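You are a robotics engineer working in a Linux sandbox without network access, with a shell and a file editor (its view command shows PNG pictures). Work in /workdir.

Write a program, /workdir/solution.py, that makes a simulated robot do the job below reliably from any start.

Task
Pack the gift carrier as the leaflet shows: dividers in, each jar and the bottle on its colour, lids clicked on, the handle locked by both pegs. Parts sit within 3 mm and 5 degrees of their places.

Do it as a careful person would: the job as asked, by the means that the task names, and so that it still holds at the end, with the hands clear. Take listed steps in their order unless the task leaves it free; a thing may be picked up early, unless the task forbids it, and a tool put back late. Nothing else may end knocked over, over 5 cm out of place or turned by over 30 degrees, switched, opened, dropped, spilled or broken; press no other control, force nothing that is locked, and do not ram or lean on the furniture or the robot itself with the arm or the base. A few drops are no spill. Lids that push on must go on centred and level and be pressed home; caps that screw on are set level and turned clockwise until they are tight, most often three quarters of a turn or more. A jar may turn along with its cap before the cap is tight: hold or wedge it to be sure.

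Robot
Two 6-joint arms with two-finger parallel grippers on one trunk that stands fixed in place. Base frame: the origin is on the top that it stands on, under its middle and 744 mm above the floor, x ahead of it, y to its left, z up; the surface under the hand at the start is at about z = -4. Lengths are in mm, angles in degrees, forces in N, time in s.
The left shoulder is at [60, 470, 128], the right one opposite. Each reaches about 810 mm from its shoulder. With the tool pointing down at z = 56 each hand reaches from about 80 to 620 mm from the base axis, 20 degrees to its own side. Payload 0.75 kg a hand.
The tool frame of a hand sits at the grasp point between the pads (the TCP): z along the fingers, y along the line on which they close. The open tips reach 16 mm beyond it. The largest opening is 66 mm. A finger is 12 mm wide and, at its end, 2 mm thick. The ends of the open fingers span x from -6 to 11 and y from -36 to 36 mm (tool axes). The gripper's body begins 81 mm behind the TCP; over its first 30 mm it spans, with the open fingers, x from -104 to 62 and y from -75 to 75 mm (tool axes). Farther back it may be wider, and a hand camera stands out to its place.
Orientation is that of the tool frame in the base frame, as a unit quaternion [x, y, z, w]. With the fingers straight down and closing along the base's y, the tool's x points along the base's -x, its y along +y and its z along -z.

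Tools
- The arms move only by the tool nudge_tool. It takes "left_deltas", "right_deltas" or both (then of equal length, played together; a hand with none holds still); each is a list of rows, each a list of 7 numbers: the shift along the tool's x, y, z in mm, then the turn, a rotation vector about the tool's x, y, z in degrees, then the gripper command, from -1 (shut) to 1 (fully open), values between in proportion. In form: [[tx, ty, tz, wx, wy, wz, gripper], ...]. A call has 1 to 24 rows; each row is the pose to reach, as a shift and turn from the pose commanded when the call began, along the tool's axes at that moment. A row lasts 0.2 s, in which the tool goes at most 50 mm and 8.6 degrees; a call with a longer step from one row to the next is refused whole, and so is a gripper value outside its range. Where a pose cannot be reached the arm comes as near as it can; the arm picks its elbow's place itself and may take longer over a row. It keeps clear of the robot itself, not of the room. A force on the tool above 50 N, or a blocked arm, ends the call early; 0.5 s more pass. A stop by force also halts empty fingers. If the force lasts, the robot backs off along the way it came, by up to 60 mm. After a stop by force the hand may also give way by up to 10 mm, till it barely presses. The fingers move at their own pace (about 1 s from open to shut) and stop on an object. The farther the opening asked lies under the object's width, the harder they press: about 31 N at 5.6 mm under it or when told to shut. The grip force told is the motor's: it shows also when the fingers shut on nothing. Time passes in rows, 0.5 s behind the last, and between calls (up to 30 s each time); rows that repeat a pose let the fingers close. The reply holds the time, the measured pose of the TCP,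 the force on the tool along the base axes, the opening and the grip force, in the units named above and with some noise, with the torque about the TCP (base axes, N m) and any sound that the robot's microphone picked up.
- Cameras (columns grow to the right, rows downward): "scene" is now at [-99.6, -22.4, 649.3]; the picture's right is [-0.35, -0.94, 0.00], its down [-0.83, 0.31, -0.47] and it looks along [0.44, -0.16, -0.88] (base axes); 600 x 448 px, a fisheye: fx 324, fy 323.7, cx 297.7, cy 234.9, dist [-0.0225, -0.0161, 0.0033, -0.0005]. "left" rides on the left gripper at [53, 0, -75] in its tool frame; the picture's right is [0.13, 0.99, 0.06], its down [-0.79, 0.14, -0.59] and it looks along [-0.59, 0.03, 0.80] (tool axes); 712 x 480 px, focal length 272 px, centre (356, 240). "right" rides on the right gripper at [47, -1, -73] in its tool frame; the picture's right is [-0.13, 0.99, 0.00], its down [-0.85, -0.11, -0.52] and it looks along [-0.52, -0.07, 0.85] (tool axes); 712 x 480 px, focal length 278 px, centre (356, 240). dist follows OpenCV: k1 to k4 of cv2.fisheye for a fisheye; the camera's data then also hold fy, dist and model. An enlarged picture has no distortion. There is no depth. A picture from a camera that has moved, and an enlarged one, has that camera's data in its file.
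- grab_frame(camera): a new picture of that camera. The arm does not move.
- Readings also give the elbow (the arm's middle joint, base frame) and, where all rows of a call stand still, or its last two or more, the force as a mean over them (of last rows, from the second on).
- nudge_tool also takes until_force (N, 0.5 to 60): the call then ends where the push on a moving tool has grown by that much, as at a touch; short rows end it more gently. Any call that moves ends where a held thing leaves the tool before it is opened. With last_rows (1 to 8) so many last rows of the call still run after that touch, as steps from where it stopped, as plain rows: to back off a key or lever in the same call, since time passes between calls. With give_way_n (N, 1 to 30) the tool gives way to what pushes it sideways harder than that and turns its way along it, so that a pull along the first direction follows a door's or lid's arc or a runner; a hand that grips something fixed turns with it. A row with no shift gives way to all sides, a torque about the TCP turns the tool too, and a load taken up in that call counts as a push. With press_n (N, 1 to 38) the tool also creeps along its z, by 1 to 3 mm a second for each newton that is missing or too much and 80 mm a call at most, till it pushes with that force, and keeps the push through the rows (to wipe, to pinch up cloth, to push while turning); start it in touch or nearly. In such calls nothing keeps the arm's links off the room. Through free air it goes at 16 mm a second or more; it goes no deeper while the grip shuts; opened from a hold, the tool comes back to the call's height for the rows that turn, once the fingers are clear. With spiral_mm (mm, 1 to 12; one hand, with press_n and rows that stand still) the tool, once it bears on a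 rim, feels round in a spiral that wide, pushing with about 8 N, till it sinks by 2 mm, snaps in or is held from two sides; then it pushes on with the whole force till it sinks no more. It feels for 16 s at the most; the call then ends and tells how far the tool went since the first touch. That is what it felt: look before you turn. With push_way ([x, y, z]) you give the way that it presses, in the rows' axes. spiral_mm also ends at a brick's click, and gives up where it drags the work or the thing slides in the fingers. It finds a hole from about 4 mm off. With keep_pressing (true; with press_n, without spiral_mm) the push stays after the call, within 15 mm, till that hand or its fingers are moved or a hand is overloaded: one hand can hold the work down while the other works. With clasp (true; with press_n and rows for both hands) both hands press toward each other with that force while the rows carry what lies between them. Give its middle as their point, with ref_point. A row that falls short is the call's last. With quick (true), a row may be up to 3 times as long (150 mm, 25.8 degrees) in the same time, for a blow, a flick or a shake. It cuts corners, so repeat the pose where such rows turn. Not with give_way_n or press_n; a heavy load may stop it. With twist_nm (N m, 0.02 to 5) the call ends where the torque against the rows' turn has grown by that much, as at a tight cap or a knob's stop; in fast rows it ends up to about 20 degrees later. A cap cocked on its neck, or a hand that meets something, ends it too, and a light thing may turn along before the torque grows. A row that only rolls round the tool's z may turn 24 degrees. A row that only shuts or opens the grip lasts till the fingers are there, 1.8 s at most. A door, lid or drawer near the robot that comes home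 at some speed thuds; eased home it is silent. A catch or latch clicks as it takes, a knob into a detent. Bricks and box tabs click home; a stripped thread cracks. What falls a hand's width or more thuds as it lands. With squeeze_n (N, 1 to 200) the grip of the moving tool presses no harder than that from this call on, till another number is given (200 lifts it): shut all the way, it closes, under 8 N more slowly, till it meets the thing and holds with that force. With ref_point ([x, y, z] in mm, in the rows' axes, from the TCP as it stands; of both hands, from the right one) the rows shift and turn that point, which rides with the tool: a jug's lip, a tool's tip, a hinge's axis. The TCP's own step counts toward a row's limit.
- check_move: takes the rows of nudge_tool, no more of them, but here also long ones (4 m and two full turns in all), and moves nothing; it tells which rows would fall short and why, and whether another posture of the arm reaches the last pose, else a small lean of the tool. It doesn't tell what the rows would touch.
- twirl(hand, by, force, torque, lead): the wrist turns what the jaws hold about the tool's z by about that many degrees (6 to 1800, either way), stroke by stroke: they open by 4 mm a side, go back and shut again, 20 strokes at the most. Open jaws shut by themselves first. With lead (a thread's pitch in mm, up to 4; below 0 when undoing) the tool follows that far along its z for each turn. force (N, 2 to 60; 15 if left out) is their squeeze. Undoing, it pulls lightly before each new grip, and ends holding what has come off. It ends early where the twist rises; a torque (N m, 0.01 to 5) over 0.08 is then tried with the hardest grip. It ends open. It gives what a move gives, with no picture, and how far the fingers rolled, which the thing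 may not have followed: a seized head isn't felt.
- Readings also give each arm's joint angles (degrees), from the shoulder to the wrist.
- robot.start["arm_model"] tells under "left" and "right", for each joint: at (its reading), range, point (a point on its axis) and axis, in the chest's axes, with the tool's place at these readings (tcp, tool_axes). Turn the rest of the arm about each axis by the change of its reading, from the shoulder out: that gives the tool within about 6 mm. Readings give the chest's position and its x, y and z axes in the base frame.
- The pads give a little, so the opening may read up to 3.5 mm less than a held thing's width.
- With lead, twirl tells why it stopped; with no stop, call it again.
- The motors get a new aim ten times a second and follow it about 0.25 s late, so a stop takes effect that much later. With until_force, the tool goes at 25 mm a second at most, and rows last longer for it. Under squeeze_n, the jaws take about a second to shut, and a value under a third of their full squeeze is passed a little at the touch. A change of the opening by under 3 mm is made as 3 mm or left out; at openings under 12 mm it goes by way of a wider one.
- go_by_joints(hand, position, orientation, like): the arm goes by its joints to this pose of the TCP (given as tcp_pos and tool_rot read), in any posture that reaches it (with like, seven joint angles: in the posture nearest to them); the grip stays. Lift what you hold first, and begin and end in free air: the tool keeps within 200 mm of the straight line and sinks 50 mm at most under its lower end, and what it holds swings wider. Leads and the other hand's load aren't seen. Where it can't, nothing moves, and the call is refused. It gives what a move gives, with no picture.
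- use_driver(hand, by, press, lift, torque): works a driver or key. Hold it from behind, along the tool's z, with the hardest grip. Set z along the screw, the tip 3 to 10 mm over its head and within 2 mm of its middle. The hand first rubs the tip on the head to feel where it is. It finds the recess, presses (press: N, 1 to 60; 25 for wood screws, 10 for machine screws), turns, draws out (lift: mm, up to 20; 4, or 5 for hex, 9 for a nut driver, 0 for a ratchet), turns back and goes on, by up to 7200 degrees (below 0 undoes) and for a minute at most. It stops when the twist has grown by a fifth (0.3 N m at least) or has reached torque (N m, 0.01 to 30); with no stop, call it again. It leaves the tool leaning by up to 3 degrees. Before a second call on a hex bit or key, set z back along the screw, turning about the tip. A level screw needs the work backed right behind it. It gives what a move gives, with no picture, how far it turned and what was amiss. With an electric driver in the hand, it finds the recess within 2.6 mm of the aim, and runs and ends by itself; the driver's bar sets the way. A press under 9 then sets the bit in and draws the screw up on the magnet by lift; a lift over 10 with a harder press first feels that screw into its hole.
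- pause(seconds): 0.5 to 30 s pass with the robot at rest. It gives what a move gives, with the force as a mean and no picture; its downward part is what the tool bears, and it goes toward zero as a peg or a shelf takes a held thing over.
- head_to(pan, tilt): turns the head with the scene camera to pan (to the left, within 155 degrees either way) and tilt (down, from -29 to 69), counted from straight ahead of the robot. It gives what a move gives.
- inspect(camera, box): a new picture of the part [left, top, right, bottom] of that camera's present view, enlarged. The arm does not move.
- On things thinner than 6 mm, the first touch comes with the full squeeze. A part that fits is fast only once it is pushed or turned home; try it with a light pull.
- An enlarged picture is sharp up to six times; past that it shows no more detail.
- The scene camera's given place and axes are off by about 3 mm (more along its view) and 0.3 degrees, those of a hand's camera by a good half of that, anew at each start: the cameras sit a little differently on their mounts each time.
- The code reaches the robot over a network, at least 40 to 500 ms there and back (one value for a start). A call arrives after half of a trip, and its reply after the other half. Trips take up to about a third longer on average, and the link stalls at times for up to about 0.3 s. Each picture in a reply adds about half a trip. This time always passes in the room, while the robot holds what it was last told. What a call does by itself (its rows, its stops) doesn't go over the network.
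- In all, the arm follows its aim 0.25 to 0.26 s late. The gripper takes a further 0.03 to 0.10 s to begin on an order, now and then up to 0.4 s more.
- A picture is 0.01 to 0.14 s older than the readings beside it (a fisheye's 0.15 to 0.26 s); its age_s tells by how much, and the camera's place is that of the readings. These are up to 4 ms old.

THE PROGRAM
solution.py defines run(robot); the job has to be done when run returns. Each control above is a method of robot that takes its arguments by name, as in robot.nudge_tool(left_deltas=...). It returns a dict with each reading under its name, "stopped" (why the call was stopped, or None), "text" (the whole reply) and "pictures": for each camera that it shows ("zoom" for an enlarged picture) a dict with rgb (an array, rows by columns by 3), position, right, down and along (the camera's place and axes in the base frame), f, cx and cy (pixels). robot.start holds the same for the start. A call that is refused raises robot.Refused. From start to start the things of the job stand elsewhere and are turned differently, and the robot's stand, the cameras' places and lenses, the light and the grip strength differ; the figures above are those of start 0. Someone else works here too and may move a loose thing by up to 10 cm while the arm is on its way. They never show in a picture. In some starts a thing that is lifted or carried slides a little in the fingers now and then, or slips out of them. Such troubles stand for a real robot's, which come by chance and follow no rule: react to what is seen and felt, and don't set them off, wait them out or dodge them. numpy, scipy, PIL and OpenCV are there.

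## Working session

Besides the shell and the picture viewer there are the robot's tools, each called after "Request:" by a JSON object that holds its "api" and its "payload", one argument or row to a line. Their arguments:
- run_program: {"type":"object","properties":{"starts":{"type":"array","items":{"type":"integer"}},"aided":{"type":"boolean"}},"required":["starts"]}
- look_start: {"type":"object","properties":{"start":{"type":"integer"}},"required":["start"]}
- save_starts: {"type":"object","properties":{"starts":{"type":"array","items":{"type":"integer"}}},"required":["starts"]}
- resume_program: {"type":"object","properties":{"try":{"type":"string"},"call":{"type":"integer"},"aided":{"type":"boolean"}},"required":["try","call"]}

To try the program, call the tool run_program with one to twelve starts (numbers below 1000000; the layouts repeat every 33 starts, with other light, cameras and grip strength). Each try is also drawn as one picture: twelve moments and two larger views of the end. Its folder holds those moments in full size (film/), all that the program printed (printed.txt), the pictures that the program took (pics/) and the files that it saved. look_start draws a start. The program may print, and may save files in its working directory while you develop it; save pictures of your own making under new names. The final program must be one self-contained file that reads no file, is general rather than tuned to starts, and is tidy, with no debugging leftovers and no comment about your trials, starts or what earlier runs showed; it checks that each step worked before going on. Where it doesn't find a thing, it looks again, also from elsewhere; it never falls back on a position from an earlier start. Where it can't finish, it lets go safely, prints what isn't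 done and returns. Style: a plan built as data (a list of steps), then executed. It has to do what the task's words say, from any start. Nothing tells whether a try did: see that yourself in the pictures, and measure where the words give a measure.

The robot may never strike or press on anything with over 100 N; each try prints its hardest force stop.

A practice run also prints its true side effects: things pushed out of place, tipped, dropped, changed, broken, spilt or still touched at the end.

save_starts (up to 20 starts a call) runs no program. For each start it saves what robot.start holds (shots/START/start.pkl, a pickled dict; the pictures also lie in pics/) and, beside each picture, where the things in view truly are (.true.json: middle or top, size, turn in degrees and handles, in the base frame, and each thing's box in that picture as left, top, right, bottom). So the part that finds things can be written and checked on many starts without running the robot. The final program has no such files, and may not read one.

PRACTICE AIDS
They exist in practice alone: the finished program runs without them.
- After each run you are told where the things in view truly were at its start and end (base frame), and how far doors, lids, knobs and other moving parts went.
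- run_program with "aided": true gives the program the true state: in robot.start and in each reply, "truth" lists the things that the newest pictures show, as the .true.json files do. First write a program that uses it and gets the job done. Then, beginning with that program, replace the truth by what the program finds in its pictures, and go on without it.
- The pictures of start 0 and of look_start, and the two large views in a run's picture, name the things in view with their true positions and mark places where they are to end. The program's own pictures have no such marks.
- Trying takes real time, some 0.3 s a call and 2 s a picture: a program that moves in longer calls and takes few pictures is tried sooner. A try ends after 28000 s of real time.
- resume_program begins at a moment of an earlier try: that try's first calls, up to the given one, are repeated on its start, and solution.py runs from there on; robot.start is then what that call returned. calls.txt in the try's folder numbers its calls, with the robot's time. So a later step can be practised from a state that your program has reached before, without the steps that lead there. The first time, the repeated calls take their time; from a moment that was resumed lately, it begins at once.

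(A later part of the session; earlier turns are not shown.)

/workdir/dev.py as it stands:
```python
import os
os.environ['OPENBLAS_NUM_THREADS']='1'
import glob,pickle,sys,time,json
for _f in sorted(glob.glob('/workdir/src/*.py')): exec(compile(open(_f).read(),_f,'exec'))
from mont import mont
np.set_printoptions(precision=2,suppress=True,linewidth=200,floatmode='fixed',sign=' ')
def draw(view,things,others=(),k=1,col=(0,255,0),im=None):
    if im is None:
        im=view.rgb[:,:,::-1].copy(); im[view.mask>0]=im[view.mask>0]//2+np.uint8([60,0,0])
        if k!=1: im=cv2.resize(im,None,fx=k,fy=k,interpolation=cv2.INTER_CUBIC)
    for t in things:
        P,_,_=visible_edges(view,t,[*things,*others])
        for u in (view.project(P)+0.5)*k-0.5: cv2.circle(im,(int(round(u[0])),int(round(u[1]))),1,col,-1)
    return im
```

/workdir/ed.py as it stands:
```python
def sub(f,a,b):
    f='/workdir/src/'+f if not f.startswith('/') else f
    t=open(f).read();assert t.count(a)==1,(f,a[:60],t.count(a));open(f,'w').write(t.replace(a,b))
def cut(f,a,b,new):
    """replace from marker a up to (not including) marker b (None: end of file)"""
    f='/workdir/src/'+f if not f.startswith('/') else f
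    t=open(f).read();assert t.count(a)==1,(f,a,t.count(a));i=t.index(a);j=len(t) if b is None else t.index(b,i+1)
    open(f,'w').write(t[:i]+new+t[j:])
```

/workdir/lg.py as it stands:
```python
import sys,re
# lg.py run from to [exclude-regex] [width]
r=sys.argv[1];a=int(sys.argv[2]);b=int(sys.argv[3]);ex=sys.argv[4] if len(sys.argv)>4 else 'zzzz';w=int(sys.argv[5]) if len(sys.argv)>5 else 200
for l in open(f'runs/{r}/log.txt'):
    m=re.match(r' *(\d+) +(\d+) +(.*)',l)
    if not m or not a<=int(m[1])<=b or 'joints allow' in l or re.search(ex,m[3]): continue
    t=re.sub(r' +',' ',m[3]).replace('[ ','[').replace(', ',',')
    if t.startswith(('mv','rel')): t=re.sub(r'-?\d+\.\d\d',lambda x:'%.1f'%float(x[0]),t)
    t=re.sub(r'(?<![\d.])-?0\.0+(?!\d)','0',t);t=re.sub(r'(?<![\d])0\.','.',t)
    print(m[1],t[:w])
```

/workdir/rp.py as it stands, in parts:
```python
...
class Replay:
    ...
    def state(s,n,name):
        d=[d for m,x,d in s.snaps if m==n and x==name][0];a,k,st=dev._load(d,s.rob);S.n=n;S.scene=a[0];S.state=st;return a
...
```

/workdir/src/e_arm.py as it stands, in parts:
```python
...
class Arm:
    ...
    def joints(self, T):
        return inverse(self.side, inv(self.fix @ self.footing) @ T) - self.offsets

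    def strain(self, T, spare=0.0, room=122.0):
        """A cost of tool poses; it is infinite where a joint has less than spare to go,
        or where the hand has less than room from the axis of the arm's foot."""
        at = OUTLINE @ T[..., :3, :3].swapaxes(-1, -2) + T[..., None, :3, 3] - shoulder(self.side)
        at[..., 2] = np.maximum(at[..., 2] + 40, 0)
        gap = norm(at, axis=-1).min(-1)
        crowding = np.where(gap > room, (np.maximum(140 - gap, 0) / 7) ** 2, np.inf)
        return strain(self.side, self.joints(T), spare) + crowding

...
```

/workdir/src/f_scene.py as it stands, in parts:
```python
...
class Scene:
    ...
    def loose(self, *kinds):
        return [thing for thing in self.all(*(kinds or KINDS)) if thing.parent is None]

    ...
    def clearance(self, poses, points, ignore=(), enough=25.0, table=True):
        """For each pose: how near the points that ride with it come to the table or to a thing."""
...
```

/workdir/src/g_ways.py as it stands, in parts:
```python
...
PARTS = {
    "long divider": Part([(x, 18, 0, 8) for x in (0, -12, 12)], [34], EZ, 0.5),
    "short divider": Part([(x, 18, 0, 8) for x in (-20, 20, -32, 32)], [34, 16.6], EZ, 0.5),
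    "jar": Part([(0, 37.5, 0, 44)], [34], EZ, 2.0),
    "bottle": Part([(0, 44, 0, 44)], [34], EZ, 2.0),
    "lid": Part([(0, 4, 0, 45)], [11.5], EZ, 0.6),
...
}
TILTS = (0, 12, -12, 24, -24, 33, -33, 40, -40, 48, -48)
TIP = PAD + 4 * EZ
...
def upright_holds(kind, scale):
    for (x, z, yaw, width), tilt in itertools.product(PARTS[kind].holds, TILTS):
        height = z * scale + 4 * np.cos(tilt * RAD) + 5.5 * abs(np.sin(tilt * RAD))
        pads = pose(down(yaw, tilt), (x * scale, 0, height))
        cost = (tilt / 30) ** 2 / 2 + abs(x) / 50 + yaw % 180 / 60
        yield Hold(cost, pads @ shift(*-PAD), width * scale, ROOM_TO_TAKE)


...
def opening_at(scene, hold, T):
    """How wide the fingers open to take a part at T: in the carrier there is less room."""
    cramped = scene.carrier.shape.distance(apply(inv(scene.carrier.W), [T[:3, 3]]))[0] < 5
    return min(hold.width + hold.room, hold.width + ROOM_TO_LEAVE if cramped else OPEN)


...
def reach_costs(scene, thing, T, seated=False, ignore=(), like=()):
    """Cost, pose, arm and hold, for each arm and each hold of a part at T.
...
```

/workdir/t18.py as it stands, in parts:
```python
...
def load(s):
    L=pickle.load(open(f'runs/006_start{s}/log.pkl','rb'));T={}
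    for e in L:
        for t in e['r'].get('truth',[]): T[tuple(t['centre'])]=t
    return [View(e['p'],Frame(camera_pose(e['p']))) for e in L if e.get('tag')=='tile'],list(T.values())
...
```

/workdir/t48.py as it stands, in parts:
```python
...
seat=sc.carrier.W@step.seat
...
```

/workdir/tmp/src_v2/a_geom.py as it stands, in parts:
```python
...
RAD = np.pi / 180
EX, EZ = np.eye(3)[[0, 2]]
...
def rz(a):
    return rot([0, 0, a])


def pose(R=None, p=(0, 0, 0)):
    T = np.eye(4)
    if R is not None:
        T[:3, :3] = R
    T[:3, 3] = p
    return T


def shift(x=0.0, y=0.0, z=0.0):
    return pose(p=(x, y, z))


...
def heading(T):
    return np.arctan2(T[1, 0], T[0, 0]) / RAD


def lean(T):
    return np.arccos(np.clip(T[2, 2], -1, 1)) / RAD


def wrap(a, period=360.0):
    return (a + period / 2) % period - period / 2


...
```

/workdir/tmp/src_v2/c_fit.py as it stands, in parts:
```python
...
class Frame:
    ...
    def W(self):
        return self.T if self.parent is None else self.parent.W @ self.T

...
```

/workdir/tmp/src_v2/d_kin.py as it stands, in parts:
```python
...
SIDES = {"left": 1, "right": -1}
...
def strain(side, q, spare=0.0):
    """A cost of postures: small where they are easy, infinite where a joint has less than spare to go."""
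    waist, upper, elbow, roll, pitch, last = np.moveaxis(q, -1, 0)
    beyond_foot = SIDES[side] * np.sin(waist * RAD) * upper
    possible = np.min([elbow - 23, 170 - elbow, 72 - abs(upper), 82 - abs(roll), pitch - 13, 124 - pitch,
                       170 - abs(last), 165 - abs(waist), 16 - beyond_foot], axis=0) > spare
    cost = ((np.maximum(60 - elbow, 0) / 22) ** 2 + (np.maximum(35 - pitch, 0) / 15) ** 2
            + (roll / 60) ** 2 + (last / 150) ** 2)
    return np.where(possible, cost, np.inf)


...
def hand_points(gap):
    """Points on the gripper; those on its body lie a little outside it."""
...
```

```bash
cd /workdir && grep -n "perform handle\|perform peg" runs/022_start19/log.txt | head -4; python3 lg.py 022_start19 500 585 'fit|>watch|mv [1-2] |>locate|fingers' 330 | head -40; cat >> t48.py <<'EOF'
print([(t.kind,t.W[:3,3].round().tolist(),round(lean(t.W))) for t in sc.things if t.parent is None], seat[:3,3])
EOF
python3 t48.py | tail -1
```

```text
1003: 530   712  >perform handle
1023: 548   731  >perform handle
1071: 580   772  >perform peg 1
1078: 590   782  >perform peg 1
500 mv 3 [173.2 44.5 93.7] miss [.9 -1.0 1.3] [0 -.3 -.2] gap 45.6
504 mv 5 [173.2 44.4 84.7] miss [.5 0 .4] [.2 -.1 .1] gap 45.6
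507 rel [.1 -.8 6.8 -.7 .3 0] pads [.7 -.1 -1.1 -.1 2.3 0] fix [.4 .3 -.4 0 .1 .2]
513 mv 4 [177.0 41.5 100.5] miss [-.3 .3 2.8] [.1 .1 -.1] gap 54.7
516 mv 3 [177.0 41.5 91.5] miss [-.6 -1.4 .5] [-.1 0 0] gap 0 push [0 0 -5.0]
517 mv 3 [177.0 41.5 91.5] miss [-.6 -1.0 .1] [0 -.1 0] gap 0 push [0 0 -12.0]
518 mv 3 [177.0 41.5 91.5] miss [-.5 -.9 -.3] [-.2 -.1 0] gap 0 push [0 0 -19.0]
519 TEXT heard: snap
519 mv 3 [177.0 41.5 91.5] miss [-.8 -.9 -1.0] [-.2 -.1 0] gap 0 push [0 0 -26.0]
521 mv 3 [176.4 39.9 107.4] miss [0 -.6 .9] [.2 -.1 .1] gap 0
525 >measure jar@[177,41,4] right
525 MEASURED jar .7 0 [.30 -.54 .35] [-.03 .01 0] seat [64,32]
525 >review check of the cells
527 mv 34 [330.0 -500.0 280.0] miss [1.2 0 -1.6] [.1 .4 .2] gap 40.1
530 >measure jar@[223,-94,5]
530 MEASURED jar .9 0 [-.86 .22 -.16] [.02 .03 0] seat [-64,-32]
530 >measure jar@[232,-30,4]
530 MEASURED jar .6 0 [-.07 -.62 -.15] [.01 .01 0] seat [0,-32]
530 >measure jar@[239,34,4]
530 MEASURED jar .6 0 [.53 .17 -.15] [0 .01 0] seat [64,-32]
530 >measure jar@[161,-85,5]
530 MEASURED jar 1.0 0 [.54 -.87 -.10] [0 0 0] seat [-64,32]
530 >measure jar@[177,41,4]
530 MEASURED jar .8 0 [.31 -.77 -.11] [0 .01 0] seat [64,32]
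530 >measure bottle@[169,-22,4]
530 MEASURED bottle .2 0 [0 -.23 -.04] [-.03 0 0] seat [0,32]
530 >perform handle
530 >take left handle@[476,242,-6] cost 3.9 tilt 12 seat q[-30,17,86,5,67,-32]
531 mv 14 [476.6 241.8 158.6] miss [-.8 1.7 1.3] [.2 .1 0] gap 37.0
535 mv 3 [475.8 241.5 131.3] miss [1.6 1.8 .4] [0 .1 .3] gap 37.0
539 TEXT stopped in row 6 (left hand): the held thing left the tool; the commanded pose is now the measured one
539 mv 6 [475.2 240.7 161.7] miss [.2 .4 -.6] [0 .1 .1] gap 0
539 SETBACK the left arm was stopped: stopped in row 6 (left hand): the held thing left the tool; the commanded pose is now the measured one
539 >recover
540 mv 14 [330.0 440.0 280.0] miss [1.4 .2 3.1] [-.7 -1.0 .2] gap 0
548 scene carrier@[200,-26,-6] leaflet@[450,-109,-7] peg@[105,-310,-7] peg@[43,313,-8] rack@[170,226,-7] handle@[471,238,-8]
548 >search_table
548 >perform handle
548 >take left handle@[471,238,-8] cost 4.2 tilt 0 seat q[-28,24,75,-2,81,-25]
549 mv 14 [474.3 237.8 157.2] miss [.3 2.1 3.5] [-.2 -.2 .2] gap 37.0
[('stand', [0.0, 0.0, 0.0], 0), ('carrier', [201.0, -26.0, -7.0], 0), ('leaflet', [450.0, -109.0, -7.0], 0), ('peg', [105.0, -310.0, -7.0], 0), ('peg', [43.0, 313.0, -8.0], 0), ('rack', [170.0, 226.0, -7.0], 0)] [ 185.33 -149.58   15.41]
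```

View /workdir/runs/022_start19/film.png

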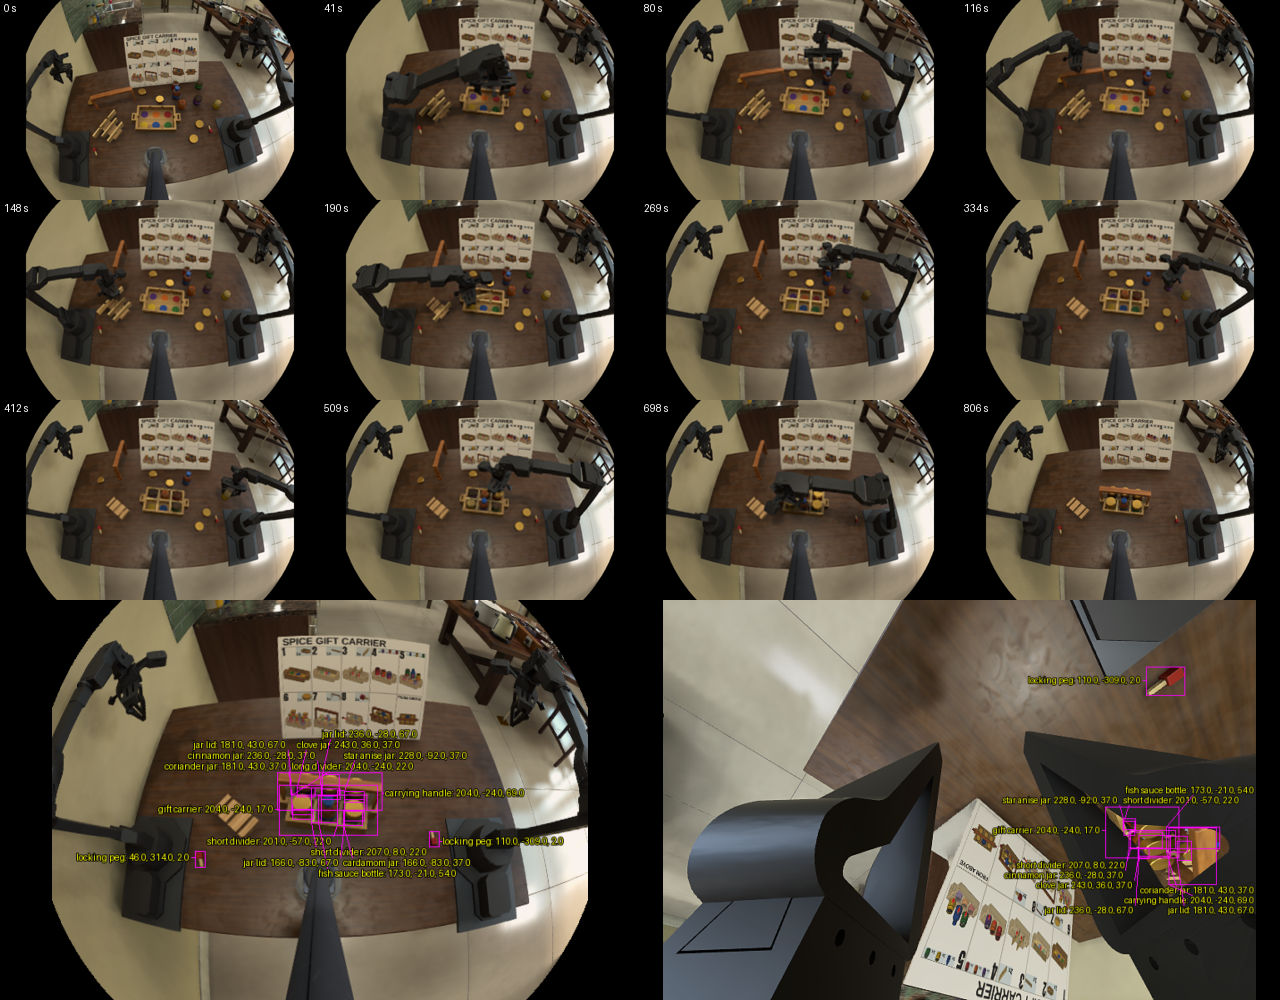

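```bash
cd /workdir && cat > t49.py <<'EOF'
from rp import *
r=Replay('022_start19');n=[s[0] for s in r.snaps if s[1]=='perform'][-1];sc,step,plan,done=r.state(n,'perform')
print(r.start['arm_model']['right']['range'])
seat=sc.carrier.W@step.seat;th=sc.loose('peg')[0];part=PARTS['peg']
for arm in sc.arms:
  for hold in upright_holds('peg',sc.scale):
    back = seat[:3, :3] @ part.out * (part.mouths[0] + 12)
    way = np.array([shift(*back * s / 3) for s in range(3)] + [shift(*back + z * EZ) for z in (0, 14, 30, 55, 80, 110)])
    P=way@seat@hold.T
    g=sc.clearance(P,hand_points(opening_at(sc,hold,seat)),[th])
    if g.min()>-4: print(arm.side,round(heading(hold.T)),round(180-lean(hold.T)),g.round(1),arm.joints(P[[0,3]]).round().tolist(),arm.strain(P[[0,3,5]],0,110))
EOF
python3 t49.py; sed -n 240,301p src/b_shapes.py
```

```text
[[-175.0, 175.0], [-104.0, 70.0], [0.0, 0.0], [2.0, 178.0], [-175.0, 175.0], [-105.0, 126.0], [-175.0, 175.0]]
left 180 0 [-3.20 -3.20 -3.10 -3.10  3.40 19.40 24.60 25.00 25.00] [[-78.0, 69.0, 11.0, -2.0, 100.0, -162.0], [-79.0, 69.0, 11.0, -2.0, 99.0, -163.0]] [ inf  inf  inf]
left 180 12 [-0.30 -0.30  3.20  3.80 17.30 25.00 25.00 25.00 25.00] [[-79.0, 70.0, 11.0, 2.0, 110.0, -162.0], [-80.0, 70.0, 11.0, 2.0, 110.0, -163.0]] [ inf  inf  inf]
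left 180 24 [  3.20  12.80  18.50  21.80  25.00  25.00  25.00  25.00  25.00] [[-80.0, 71.0, 11.0, 6.0, 120.0, -161.0], [-81.0, 72.0, 11.0, 5.0, 120.0, -162.0]] [ inf  inf  inf]
left 180 33 [  3.10  13.90  24.80  25.00  25.00  25.00  25.00  25.00  25.00] [[-81.0, 73.0, 11.0, 9.0, 128.0, -161.0], [-81.0, 73.0, 11.0, 8.0, 128.0, -161.0]] [ inf  inf  inf]
left 180 40 [  3.10  13.90  24.80  25.00  25.00  25.00  25.00  25.00  25.00] [[-81.0, 74.0, 11.0, 11.0, 133.0, -159.0], [-82.0, 74.0, 11.0, 11.0, 133.0, -160.0]] [ inf  inf  inf]
left 180 48 [  3.20  14.10  24.90  19.20  19.20  19.20  19.20  19.20  19.20] [[-82.0, 75.0, 11.0, 15.0, 139.0, -157.0], [-82.0, 76.0, 11.0, 14.0, 139.0, -158.0]] [ inf  inf  inf]
left 0 12 [-2.60 -2.70 -2.70 -2.70  1.60  2.00  4.20 20.60 25.00] [[-77.0, 69.0, 11.0, -6.0, 89.0, 19.0], [-78.0, 69.0, 11.0, -6.0, 88.0, 18.0]] [ inf  inf  inf]
left 0 12 [ 2.60 -3.10  2.90  1.70  2.20  6.90 25.00 25.00 25.00] [[-79.0, 70.0, 11.0, 2.0, 110.0, 18.0], [-80.0, 70.0, 11.0, 2.0, 110.0, 17.0]] [ inf  inf  inf]
left 0 24 [ 0.70 -0.80 10.00 20.90 21.40 25.00 25.00 25.00 25.00] [[-80.0, 72.0, 11.0, 6.0, 120.0, 18.0], [-81.0, 72.0, 11.0, 5.0, 120.0, 18.0]] [ inf  inf  inf]
left 0 33 [  3.10  13.90  24.80  25.00  25.00  25.00  25.00  25.00  25.00] [[-81.0, 73.0, 11.0, 9.0, 127.0, 19.0], [-81.0, 73.0, 11.0, 8.0, 127.0, 18.0]] [ inf  inf  inf]
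left 0 40 [  3.10  13.90  24.80  25.00  25.00  25.00  25.00  25.00  25.00] [[-81.0, 74.0, 11.0, 11.0, 133.0, 20.0], [-82.0, 74.0, 11.0, 11.0, 133.0, 20.0]] [ inf  inf  inf]
left 0 48 [  3.20   9.50   9.50   9.50  15.50  15.50  15.50  15.50  15.50] [[-82.0, 76.0, 11.0, 15.0, 139.0, 22.0], [-82.0, 76.0, 11.0, 14.0, 139.0, 21.0]] [ inf  inf  inf]
right 180 0 [-3.20 -3.20 -3.10 -3.10  3.40 19.40 24.60 25.00 25.00] [[67.0, 7.0, 120.0, 4.0, 51.0, -18.0], [66.0, 2.0, 127.0, 4.0, 49.0, -19.0]] [ 0.02  0.02  0.02]
right 180 12 [-0.30 -0.30  3.20  3.80 17.30 25.00 25.00 25.00 25.00] [[65.0, 1.0, 129.0, 10.0, 37.0, -24.0], [63.0, -4.0, 136.0, 10.0, 36.0, -27.0]] [ 0.05  0.06  0.05]
right 180 24 [  3.20  12.80  18.50  21.80  25.00  25.00  25.00  25.00  25.00] [[62.0, -4.0, 139.0, 24.0, 22.0, -40.0], [59.0, -9.0, 144.0, 27.0, 22.0, -45.0]] [ 0.96  1.00  0.33]
right 180 33 [  3.10  13.90  24.80  25.00  25.00  25.00  25.00  25.00  25.00] [[60.0, -6.0, 145.0, 56.0, 14.0, -73.0], [56.0, -11.0, 151.0, 59.0, 16.0, -80.0]] [ 3.09  2.94  1.45]
right 180 40 [  3.10  13.90  24.80  25.00  25.00  25.00  25.00  25.00  25.00] [[57.0, -6.0, 150.0, 99.0, 14.0, -118.0], [53.0, -11.0, 155.0, 96.0, 17.0, -119.0]] [  inf   inf  2.85]
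right 180 48 [  3.20  14.10  24.90  19.20  19.20  19.20  19.20  19.20  19.20] [[55.0, -4.0, 154.0, 130.0, 24.0, -151.0], [49.0, -9.0, 160.0, 124.0, 27.0, -149.0]] [ inf  inf  inf]
right 0 12 [-2.60 -2.70 -2.70 -2.70  1.60  2.00  4.20 20.60 25.00] [[69.0, 13.0, 112.0, 1.0, 65.0, 165.0], [68.0, 8.0, 119.0, 1.0, 62.0, 164.0]] [ 1.21  1.20  1.20]
right 0 12 [ 2.60 -3.10  2.90  1.70  2.20  6.90 25.00 25.00 25.00] [[65.0, -0.0, 131.0, 10.0, 36.0, 155.0], [63.0, -5.0, 137.0, 11.0, 35.0, 153.0]] [ 1.10  1.07  1.08]
right 0 24 [ 0.70 -0.80 10.00 20.90 21.40 25.00 25.00 25.00 25.00] [[62.0, -4.0, 140.0, 25.0, 22.0, 139.0], [59.0, -10.0, 146.0, 28.0, 22.0, 133.0]] [ 1.83  2.07  1.15]
right 0 33 [  3.10  13.90  24.80  25.00  25.00  25.00  25.00  25.00  25.00] [[59.0, -6.0, 146.0, 60.0, 14.0, 103.0], [55.0, -11.0, 152.0, 62.0, 15.0, 97.0]] [ 3.49  9.24  5.75]
right 0 40 [  3.10  13.90  24.80  25.00  25.00  25.00  25.00  25.00  25.00] [[57.0, -6.0, 151.0, 103.0, 15.0, 58.0], [52.0, -11.0, 156.0, 100.0, 17.0, 57.0]] [   inf    inf  13.13]
right 0 48 [  3.20   9.50   9.50   9.50  15.50  15.50  15.50  15.50  15.50] [[54.0, -3.0, 155.0, 132.0, 25.0, 27.0], [48.0, -8.0, 161.0, 125.0, 28.0, 28.0]] [ inf  inf  inf]
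    return s


def handle_shape():
    s = Shape(8)
    s.prism(mirrored([(111.5, 112.6), (111.5, 125.4)]), 11.4)
    s.box(-111.5, 111.5, -11.4, 11.4, 112.6, 125.4)
    for k in (-1, 1):
        s.prism([(106 * k, 112), (106 * k, 0), (111.9 * k, 0), (111.9 * k, 112)], 11.9)
        s.box(106 * k, 111.9 * k, -11.9, 11.9, 0, 113.5)
        for x in (106, 111.9):
            s.hole(x * k, 20.5, 4.2)
    s.paint = patch(range(-100, 110, 20), (-11.4, 11.4), [120])
    return s


def peg_shape():
    s = Shape(2.5)
    s.prism([(-19.5, 0.4), (-2.5, 0.4), (-2.5, 15.6), (-19.5, 15.6)], 7.6)
    for a, b in SQUARE:
        s.line((-2.5, 3.55 * a, 8 + 3.55 * b), (15.6, 3.55 * a, 8 + 3.55 * b))
        s.line((15.6, 3.55 * a, 8 + 3.55 * b), (18.9, 1.9 * a, 8 + 1.9 * b))
    s.hole(18.9, 8, 1.9)
    s.box(-19.5, -2.5, -7.6, 7.6, 0.4, 15.6)
    s.box(-3, 15.6, -3.55, 3.55, 4.45, 11.55)
    s.box(15, 18.9, -1.9, 1.9, 6.1, 9.9)
    s.paint = patch((-15, -11, -7), (-4, 0, 4), (0.4, 15.6))
    return s


def leaflet_shape():
    """A tent card; only the foot of its face is looked for."""
    s = Shape(6)
    s.line((120 * CARD_SLOPE, 210, 120), (0, 210, 0), 1, 4)
    s.line((0, 210, 0), (0, -210, 0), 1)
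    s.line((0, -210, 0), (120 * CARD_SLOPE, -210, 120), 1, 4)
    for z in range(0, 260, 20):
        s.box(z * CARD_SLOPE + 1, 300 - z * CARD_SLOPE, -210, 210, z, z + 20)
    s.paint = patch([4], range(-200, 210, 20), [21])
    return s


def stand_shape():
    """The parts of the robot that stay where they are: the arms' feet and the camera's mast."""
    s = Shape()
    for k in (-1, 1):
        for x, y in ((90, 40), (66, 66), (40, 90)):
            s.box(60 - x, 60 + x, 470 * k - y, 470 * k + y, -10, 20)
        s.box(10, 110, 420 * k, 520 * k, -10, 430)
        s.box(-135, 125, 415 * k, 525 * k, -10, 90)
        s.box(20, 100, 402 * k, 538 * k, -10, 90)
    s.drum(56, -10, 25, flanks=False)
    for z in range(0, 500, 50):
        s.box(-60 - 0.4 * z, 38 - 0.3 * z, -36, 36, z, z + 50)
    return s


SHAPES = {"carrier": carrier_shape(), "long divider": long_divider_shape(), "short divider": short_divider_shape(),
          "rack": rack_shape(), "jar": jar_shape(), "bottle": bottle_shape(), "lid": lid_shape(),
          "handle": handle_shape(), "peg": peg_shape(), "leaflet": leaflet_shape(), "stand": stand_shape()}
```

```bash
cd /workdir && cat > tmp/e.py <<'EOF'
from ed import *
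sub('d_kin.py','16 - beyond_foot]','3 * (16 - beyond_foot)]')
EOF
PYTHONPATH=. python3 tmp/e.py; cat > t50.py <<'EOF'
from rp import *
import json
o=[]
for d in sorted(glob.glob('shots/*'),key=lambda d:int(d.split('/')[1]))[:20]:
    T=json.load(open(glob.glob(d+'/pics/*scene.true.json')[0]));T=T if isinstance(T,list) else T['things']
    c=[t for t in T if t['name']=='gift carrier'][0];o.append((*c['centre'][:2],wrap(c['yaw']+90,180),round(c['size'][0]/238,2)))
print(' '.join('(%d,%d,%d,%.2f)'%x for x in o))
r=Replay('022_start19');n=[s[0] for s in r.snaps if s[1]=='perform'][-1];sc,step,plan,done=r.state(n,'perform')
th=sc.loose('peg')[0];sc.things=[t for t in sc.things if t.kind not in('rack','leaflet','peg')];print(sc.scale)
for a in sc.arms: a.tried=[]
for x in (160,180,200,230,260,320):
    print(x,end=': ')
    for y in (-100,-70,-40,-10,20,50,80,110,130):
        w=0
        for yaw in (80,90,100):
            sc.carrier.T=pose(rz(yaw),(x,y,sc.level))
            for st in plan[-3:-1]: w=max(w,min(c[0] for c in reach_costs(sc,th,sc.carrier.W@st.seat,True)))
        print('%5.1f'%w,end=' ')
    print()
EOF
python3 t50.py
```

```text
(211,-16,-3,0.98) (297,101,-3,0.98) (204,-13,0,1.06) (219,52,-9,0.92) (291,27,-2,1.00) (271,44,3,1.04) (183,8,-7,0.93) (261,-2,-3,0.92) (326,40,-6,1.03) (273,31,5,1.00) (271,23,-4,0.98) (286,71,-14,0.94) (304,-9,1,1.08) (264,17,6,0.99) (268,5,-7,0.94) (282,18,-7,1.00) (285,85,-3,1.00) (256,-20,3,1.07) (263,-65,-7,1.01) (205,-24,-7,1.06)
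1.060403672996709
160:   inf   inf   inf   inf   inf   inf   inf   inf   inf 
180:   inf   inf   inf   4.8   inf   inf   inf   inf   inf 
200:   inf   inf   inf   4.7   4.7   inf   inf   inf   inf 
230:   inf   inf   4.7   4.7   4.6   4.6   inf   inf  11.8 
260:   4.7   4.7   4.6   4.6   4.5   4.6   4.6   4.7   4.7 
320:   4.7   4.7   4.6   4.6   4.5   4.6   4.6   4.7   4.7 
```

```bash
cd /workdir && cat > tmp/e.py <<'EOF'
from ed import *
sub('g_ways.py','TILTS = (0, 12, -12, 24, -24, 33, -33, 40, -40, 48, -48)','TILTS = (0, 12, -12, 16, 20, 24, -24, 28, 33, -33, 40, -40, 48, -48)')
EOF
PYTHONPATH=. python3 tmp/e.py; sed -i 's/^print(.. .join(.(%d.*$//' t50.py; python3 t50.py | tail -6;  cat >> t50.py <<'EOF'
sc.carrier.T=pose(rz(100),(180,-70,sc.level));arm=sc.arms[1];seat=sc.carrier.W@plan[-3].seat;part=PARTS['peg']
for hold in upright_holds('peg',sc.scale):
    back = seat[:3, :3] @ part.out * (part.mouths[0] + 12)
    way = np.array([shift(*back * s / 3) for s in range(3)] + [shift(*back + z * EZ) for z in (0, 14, 30, 55, 80, 110)])
    P=way@seat@hold.T
    g=sc.clearance(P,hand_points(opening_at(sc,hold,seat)),[th])
    if g.min()>-1: print(arm.side,round(heading(hold.T)),round(180-lean(hold.T)),g.round(1),arm.joints(P[[0,3,5]]).round().tolist(),arm.strain(P[[0,3,5]],0,110))
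EOF
python3 t50.py | tail -12
```

```text
160:   inf   inf   inf   4.4   5.5   inf   inf   inf   inf 
180:   inf   inf   inf   4.4   4.4   inf   inf   inf   inf 
200:   inf   inf   4.5   4.5   4.4   5.6   inf   inf   inf 
230:   inf   4.6   4.6   4.5   4.4   4.5   5.6   inf  11.8 
260:   4.7   4.6   4.6   4.5   4.5   4.5   4.6   4.6   4.6 
320:   4.7   4.6   4.6   4.5   4.5   4.5   4.6   4.6   4.6 
right 180 12 [-0.30 -0.30  3.20  3.80 17.30 25.00 25.00 25.00 25.00] [[55.0, -3.0, 134.0, 17.0, 39.0, -57.0], [50.0, -7.0, 138.0, 18.0, 39.0, -63.0], [50.0, -11.0, 136.0, 17.0, 46.0, -60.0]] [ 0.23  0.27  0.24]
right 180 16 [  2.00   5.00   6.60  11.30  22.90  25.00  25.00  25.00  25.00] [[53.0, -4.0, 136.0, 23.0, 36.0, -64.0], [47.0, -8.0, 140.0, 25.0, 37.0, -70.0], [47.0, -12.0, 138.0, 22.0, 44.0, -67.0]] [ 0.33  0.39  0.33]
right 180 20 [  3.30   9.50  12.10  15.40  25.00  25.00  25.00  25.00  25.00] [[50.0, -5.0, 138.0, 31.0, 34.0, -72.0], [44.0, -8.0, 142.0, 32.0, 36.0, -79.0], [44.0, -13.0, 140.0, 28.0, 43.0, -74.0]] [ 0.50  0.56  0.46]
right 180 24 [  3.20  12.80  18.50  21.80  25.00  25.00  25.00  25.00  25.00] [[48.0, -6.0, 141.0, 39.0, 33.0, -82.0], [41.0, -9.0, 144.0, 40.0, 35.0, -89.0], [41.0, -14.0, 142.0, 35.0, 42.0, -82.0]] [ 0.74  0.79  0.64]
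right 180 28 [  3.10  14.00  23.30  25.00  25.00  25.00  25.00  25.00  25.00] [[45.0, -6.0, 143.0, 48.0, 32.0, -92.0], [38.0, -9.0, 146.0, 48.0, 35.0, -99.0], [38.0, -14.0, 143.0, 42.0, 41.0, -90.0]] [ 1.06  1.08  0.85]
right 180 33 [  3.10  13.90  24.80  25.00  25.00  25.00  25.00  25.00  25.00] [[42.0, -6.0, 145.0, 60.0, 33.0, -106.0], [35.0, -8.0, 148.0, 58.0, 36.0, -111.0], [34.0, -14.0, 146.0, 51.0, 42.0, -101.0]] [ 1.51  1.49  1.17]
right 180 40 [  3.10  13.90  24.80  25.00  25.00  25.00  25.00  25.00  25.00] [[37.0, -4.0, 148.0, 75.0, 36.0, -124.0], [29.0, -6.0, 151.0, 70.0, 40.0, -127.0], [29.0, -13.0, 148.0, 62.0, 44.0, -116.0]] [ 2.22  2.10  1.68]
right 180 48 [  3.20  14.10  24.90  25.00  25.00  25.00  25.00  25.00  25.00] [[32.0, -1.0, 151.0, 87.0, 43.0, -141.0], [23.0, -2.0, 153.0, 81.0, 47.0, -143.0], [23.0, -10.0, 151.0, 73.0, 49.0, -132.0]] [  inf  2.73  2.26]
right 0 24 [ 0.70 -0.80 10.00 20.90 21.30 25.00 25.00 25.00 25.00] [[47.0, -6.0, 141.0, 40.0, 33.0, 97.0], [40.0, -9.0, 145.0, 41.0, 35.0, 90.0], [40.0, -14.0, 142.0, 35.0, 41.0, 96.0]] [ 0.88  0.81  0.76]
right 0 33 [  3.10  13.90  24.80  25.00  25.00  25.00  25.00  25.00  25.00] [[41.0, -5.0, 146.0, 61.0, 33.0, 72.0], [33.0, -8.0, 149.0, 59.0, 37.0, 67.0], [33.0, -14.0, 146.0, 51.0, 42.0, 77.0]] [ 1.28  1.16  0.99]
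right 0 40 [  3.10  13.90  24.80  25.00  25.00  25.00  25.00  25.00  25.00] [[36.0, -4.0, 149.0, 75.0, 36.0, 54.0], [28.0, -6.0, 151.0, 71.0, 40.0, 51.0], [28.0, -12.0, 149.0, 63.0, 44.0, 62.0]] [ 1.71  1.51  1.26]
right 0 48 [  3.20   8.70   8.70   8.70  22.70  25.00  25.00  25.00  25.00] [[31.0, 0.0, 151.0, 88.0, 43.0, 37.0], [22.0, -1.0, 153.0, 81.0, 47.0, 35.0], [22.0, -9.0, 152.0, 74.0, 50.0, 46.0]] [  inf  1.88  1.60]
```

```bash
cd /workdir && grep -n "beyond_foot" src/d_kin.py; grep -n "^TILTS" src/g_ways.py; cat > tmp/e.py <<'EOF'
from ed import *
sub('d_kin.py','3 * (16 - beyond_foot)]','10 * (16.5 - to_wall)]')
sub('d_kin.py','    beyond_foot = SIDES[side] * np.sin(waist * RAD) * upper\n','    to_wall = (side == "left") * np.sin(waist * RAD) * upper\n')
sub('d_kin.py','''infinite where a joint has less than spare to go."""
    waist''','''infinite where a joint has less than spare to go,
    or where the left upper arm leans back too far toward the wall beside the table."""
    waist''')
EOF
PYTHONPATH=. python3 tmp/e.py; python3 t50.py | head -7
```

```text
62:    beyond_foot = SIDES[side] * np.sin(waist * RAD) * upper
64:                       170 - abs(last), 165 - abs(waist), 3 * (16 - beyond_foot)], axis=0) > spare
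15:TILTS = (0, 12, -12, 16, 20, 24, -24, 28, 33, -33, 40, -40, 48, -48)
(211,-16,-3,0.98) (297,101,-3,0.98) (204,-13,0,1.06) (219,52,-9,0.92) (291,27,-2,1.00) (271,44,3,1.04) (183,8,-7,0.93) (261,-2,-3,0.92) (326,40,-6,1.03) (273,31,5,1.00) (271,23,-4,0.98) (286,71,-14,0.94) (304,-9,1,1.08) (264,17,6,0.99) (268,5,-7,0.94) (282,18,-7,1.00) (285,85,-3,1.00) (256,-20,3,1.07) (263,-65,-7,1.01) (205,-24,-7,1.06)
1.060403672996709
160:   7.3   4.5   4.5   4.4   4.4   inf   inf   inf   inf 
180:   5.6   4.5   4.5   4.4   4.4   5.5   inf   inf   inf 
200:   4.6   4.6   4.5   4.5   4.4   4.5   inf   inf   inf 
230:   4.7   4.6   4.6   4.5   4.4   4.5   4.5   5.6   7.3 
260:   4.7   4.6   4.6   4.5   4.5   4.5   4.6   4.6   4.6 
```

```bash
cd /workdir && n=$(grep "perform peg 2" runs/022_start16/log.txt | head -1 | awk '{print $1}'); python3 lg.py 022_start16 $n $((n+75)) 'fit|>watch|>locate|fingers' 200 | head -56; grep -h "take.*peg.*seat" runs/022_*/log.txt | sed 's/.*>take//' | cut -c1-70 | tr '\n' ';'
```

```text
805 >measure peg@[279,-28,11] right
805 MEASURED peg .5 1.8 [.21 .40 -1.83] [1.57 .77 -.22] seat [-117,0]
805 >perform peg 2
805 >take left peg@[380,466,-9] cost 10.3 tilt 12 seat q[-4,1,136,6,32,-27]
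807 mv 29 [330.0 -500.0 280.0] miss [.8 1.4 -1.9] [-.1 .4 -.1] gap 40.0
808 mv 20 [369.7 462.7 38.6] miss [.6 .2 .7] [.1 -.1 -.2] gap 27.8
810 mv 2 [369.7 463.5 29.2] miss [.9 .1 -1.1] [-.1 .2 .3] gap 27.8
811 mv 3 [369.7 463.5 12.0] miss [.3 -.2 0] [-.2 .1 .2] gap 27.8
813 mv 5 [370.1 463.2 41.8] miss [-1.1 1.2 -1.6] [.3 .1 .3] gap 15.8
813 >pin_in left
814 mv 22 [293.9 249.4 32.2] miss [0 0 .5] [0 0 .1] gap 14.9
817 rel [-33.0 -.3 .4 -.8 .3 .2] pads [0 .1 0 .8 .1 -.2] fix [.2 .2 .1 0 0 .1]
818 mv 4 [293.6 240.7 32.2] miss [-.5 1.8 -1.3] [.4 0 .2] gap 14.9
819 mv 1 [293.6 240.7 32.2] miss [.4 1.0 -.7] [.3 -.1 .1] gap 14.9
820 mv 1 [293.6 240.7 32.2] miss [-.1 0 -.2] [-.1 .2 0] gap 14.9
821 mv 5 [293.1 231.7 32.2] miss [.2 .8 .2] [0 .2 .2] gap 14.9
824 rel [-15.3 .9 -1.6 -.1 3.9 .2] pads [-.4 .1 .9 .6 3.8 -.2] fix [.1 .6 .2 0 0 .1]
825 mv 4 [292.6 223.1 33.0] miss [.3 3.0 -1.5] [.5 .1 .3] gap 14.9
826 mv 2 [293.0 230.2 33.0] miss [-1.2 -1.9 -1.7] [.3 .1 -.1] gap 14.9
829 rel [-9.2 .4 -2.3 -.5 .3 .1] pads [-.8 .1 1.5 .7 3.6 -.7] fix [0 .7 .4 0 0 .1]
830 mv 2 [291.5 223.9 33.6] miss [.2 3.8 -2.4] [.3 .4 .3] gap 14.9
831 mv 2 [291.7 231.8 33.4] miss [-2.9 -1.5 -2.2] [-.1 .2 -.2] gap 14.9
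834 rel [-10.5 .7 -2.3 -.2 .9 -1.1] pads [-.6 .1 1.2 .8 4.5 -.7] fix [-.4 1.1 .3 0 .1 0]
835 mv 3 [287.2 224.6 32.1] miss [1.3 3.8 -.8] [.4 .2 .1] gap 14.9
836 mv 2 [288.1 232.6 33.1] miss [-1.5 -2.3 -2.0] [.3 .2 -.6] gap 14.9
839 rel [-9.5 1.0 -2.6 -.4 -.2 -1.4] pads [-.8 .1 1.5 .9 3.9 -.6] fix [-.2 1.2 .7 0 .1 .1]
840 mv 3 [285.1 225.8 34.2] miss [.5 3.5 -3.0] [.5 .3 .4] gap 14.9
841 mv 2 [285.2 233.6 33.2] miss [-3.9 -1.9 -2.2] [.3 .4 -.2] gap 14.9
844 rel [-9.5 1.1 -2.5 -.3 -.1 -1.5] pads [-.7 .1 1.5 .8 3.3 -.7] fix [0 1.2 .8 0 .1 0]
845 mv 3 [278.2 227.1 33.4] miss [2.1 4.7 -2.5] [.4 .3 .4] gap 14.9
846 mv 2 [280.0 236.0 33.1] miss [-2.5 -1.3 -1.9] [.4 .4 -.1] gap 14.9
849 rel [-12.4 .8 -1.9 0 1.8 -1.0] pads [-.4 0 .9 .5 4.5 -.5] fix [-.3 1.1 .7 0 .1 0]
850 mv 3 [276.1 227.7 33.4] miss [.5 4.4 -2.3] [.7 .3 .3] gap 14.9
851 mv 2 [276.3 236.4 32.5] miss [-1.8 -1.1 -1.9] [.3 .4 -.2] gap 14.9
854 rel [-12.1 .7 -2.3 -.5 .1 -1.2] pads [-.5 0 1.1 .6 4.1 -.3] fix [.1 1.0 .8 0 .1 0]
854 SETBACK the peg does not go home
854 >recover
855 mv 5 [274.2 250.8 30.5] miss [-.4 -.6 .4] [-.1 -.2 .1] gap 14.9
856 mv 20 [330.0 440.0 280.0] miss [0 -1.9 -.2] [-.3 -.2 -.1] gap 14.9
864 scene carrier@[278,95,-9] leaflet@[499,-24,-8] rack@[309,309,-9]
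864 >put_aside left
864 >set_down left
866 mv 26 [149.8 131.7 27.0] miss [-.2 -.8 -.3] [0 -.1 -.2] gap 14.9
868 rel [-.1 -.1 16.3 .5 -3.5 -.2] pads [.2 0 -.2 .2 .6 -.2] fix [0 0 0 0 0 0]
869 mv 9 [149.9 130.0 9.4] miss [1.4 -.8 3.5] [-.6 .1 .2] gap 14.9
870 mv 2 [151.3 129.2 12.9] miss [-.1 .3 0] [0 .1 -.1] gap 14.9
870 >let_go left
872 mv 5 [152.3 129.8 40.9] miss [.2 1.2 -.6] [.1 0 -.1] gap 22.9
873 >search_table
873 >perform peg 2
873 >take left peg@[152,119,-8] cost 9.2 tilt 24 seat q[-70,4,135,-26,20,40]
874 mv 18 [151.5 132.0 39.3] miss [-.4 .7 .5] [.2 0 .1] gap 27.8
876 mv 2 [151.5 132.1 29.5] miss [-.9 .5 -.1] [-.1 .2 .1] gap 27.8
877 mv 3 [151.5 132.1 13.0] miss [1.7 .1 .1] [-.2 -.1 .3] gap 27.8
878 mv 1 [151.5 132.1 13.0] miss [0 -.4 .4] [-.2 -.1 -.5] gap 27.8
880 mv 6 [152.3 132.2 42.9] miss [.2 .9 -1.1] [-.1 .1 .2] gap 14.9
 right peg@[60, -122, -4] cost 9.1 tilt 24 seat q[77, 5, 132, 37, 35, ; left peg@[151, 151, -4] cost 9.3 tilt 24 seat q[-91, 10, 125, 34, 50,; right peg@[101, -224, -9] cost 9.8 tilt 24 seat q[63, 8, 130, 21, 63,; left peg@[150, 90, -7] cost 8.8 tilt 24 seat q[-72, 7, 130, -23, 22, ; right peg@[119, -2, -9] cost 8.3 tilt 24 seat q[81, 19, 112, 10, 26, ; left peg@[119, 1, -9] cost 9.4 tilt 24 seat q[-81, 19, 112, -10, 25, ; right peg@[122, 89, -1] cost 8.0 tilt 24 seat q[81, 31, 89, 9, 35, -1; left peg@[151, -91, 1] cost 8.1 tilt 24 seat q[-89, 49, 55, 21, 75, -; right peg@[153, -2, -8] cost 8.0 tilt 24 seat q[77, 20, 110, 8, 27, -; left peg@[380, 466, -9] cost 10.3 tilt 12 seat q[-4, 1, 136, 6, 32, -; left peg@[152, 119, -8] cost 9.2 tilt 24 seat q[-70, 4, 135, -26, 20,; right peg@[119, -90, -1] cost 9.2 tilt 24 seat q[92, 9, 127, -35, 30,; left peg@[454, -17, -3] cost 10.2 tilt 24 seat q[-45, 50, 55, -20, 60; right peg@[204, -171, -9] cost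 9.3 tilt 24 seat q[78, 19, 112, -22, 6; left peg@[118, -92, -7] cost 7.9 tilt 24 seat q[-82, 32, 87, -8, 37, ; right peg@[197, -188, -5] cost 9.7 tilt 24 seat q[73, 20, 109, -13, 7; left peg@[147, -86, -4] cost 8.2 tilt 24 seat q[-80, 32, 88, -6, 36, ; right peg@[461, -134, -10] cost 10.4 tilt 24 seat q[30, 35, 85, 27, 5; left peg@[120, -89, -8] cost 8.8 tilt 24 seat q[-83, 33, 88, -4, 37, ; right peg@[237, -195, -9] cost 9.9 tilt 24 seat q[50, 23, 106, 9, 71,; left peg@[197, 415, -9] cost 11.3 tilt 33 seat q[-2, 5, 140, -14, 67,;
```

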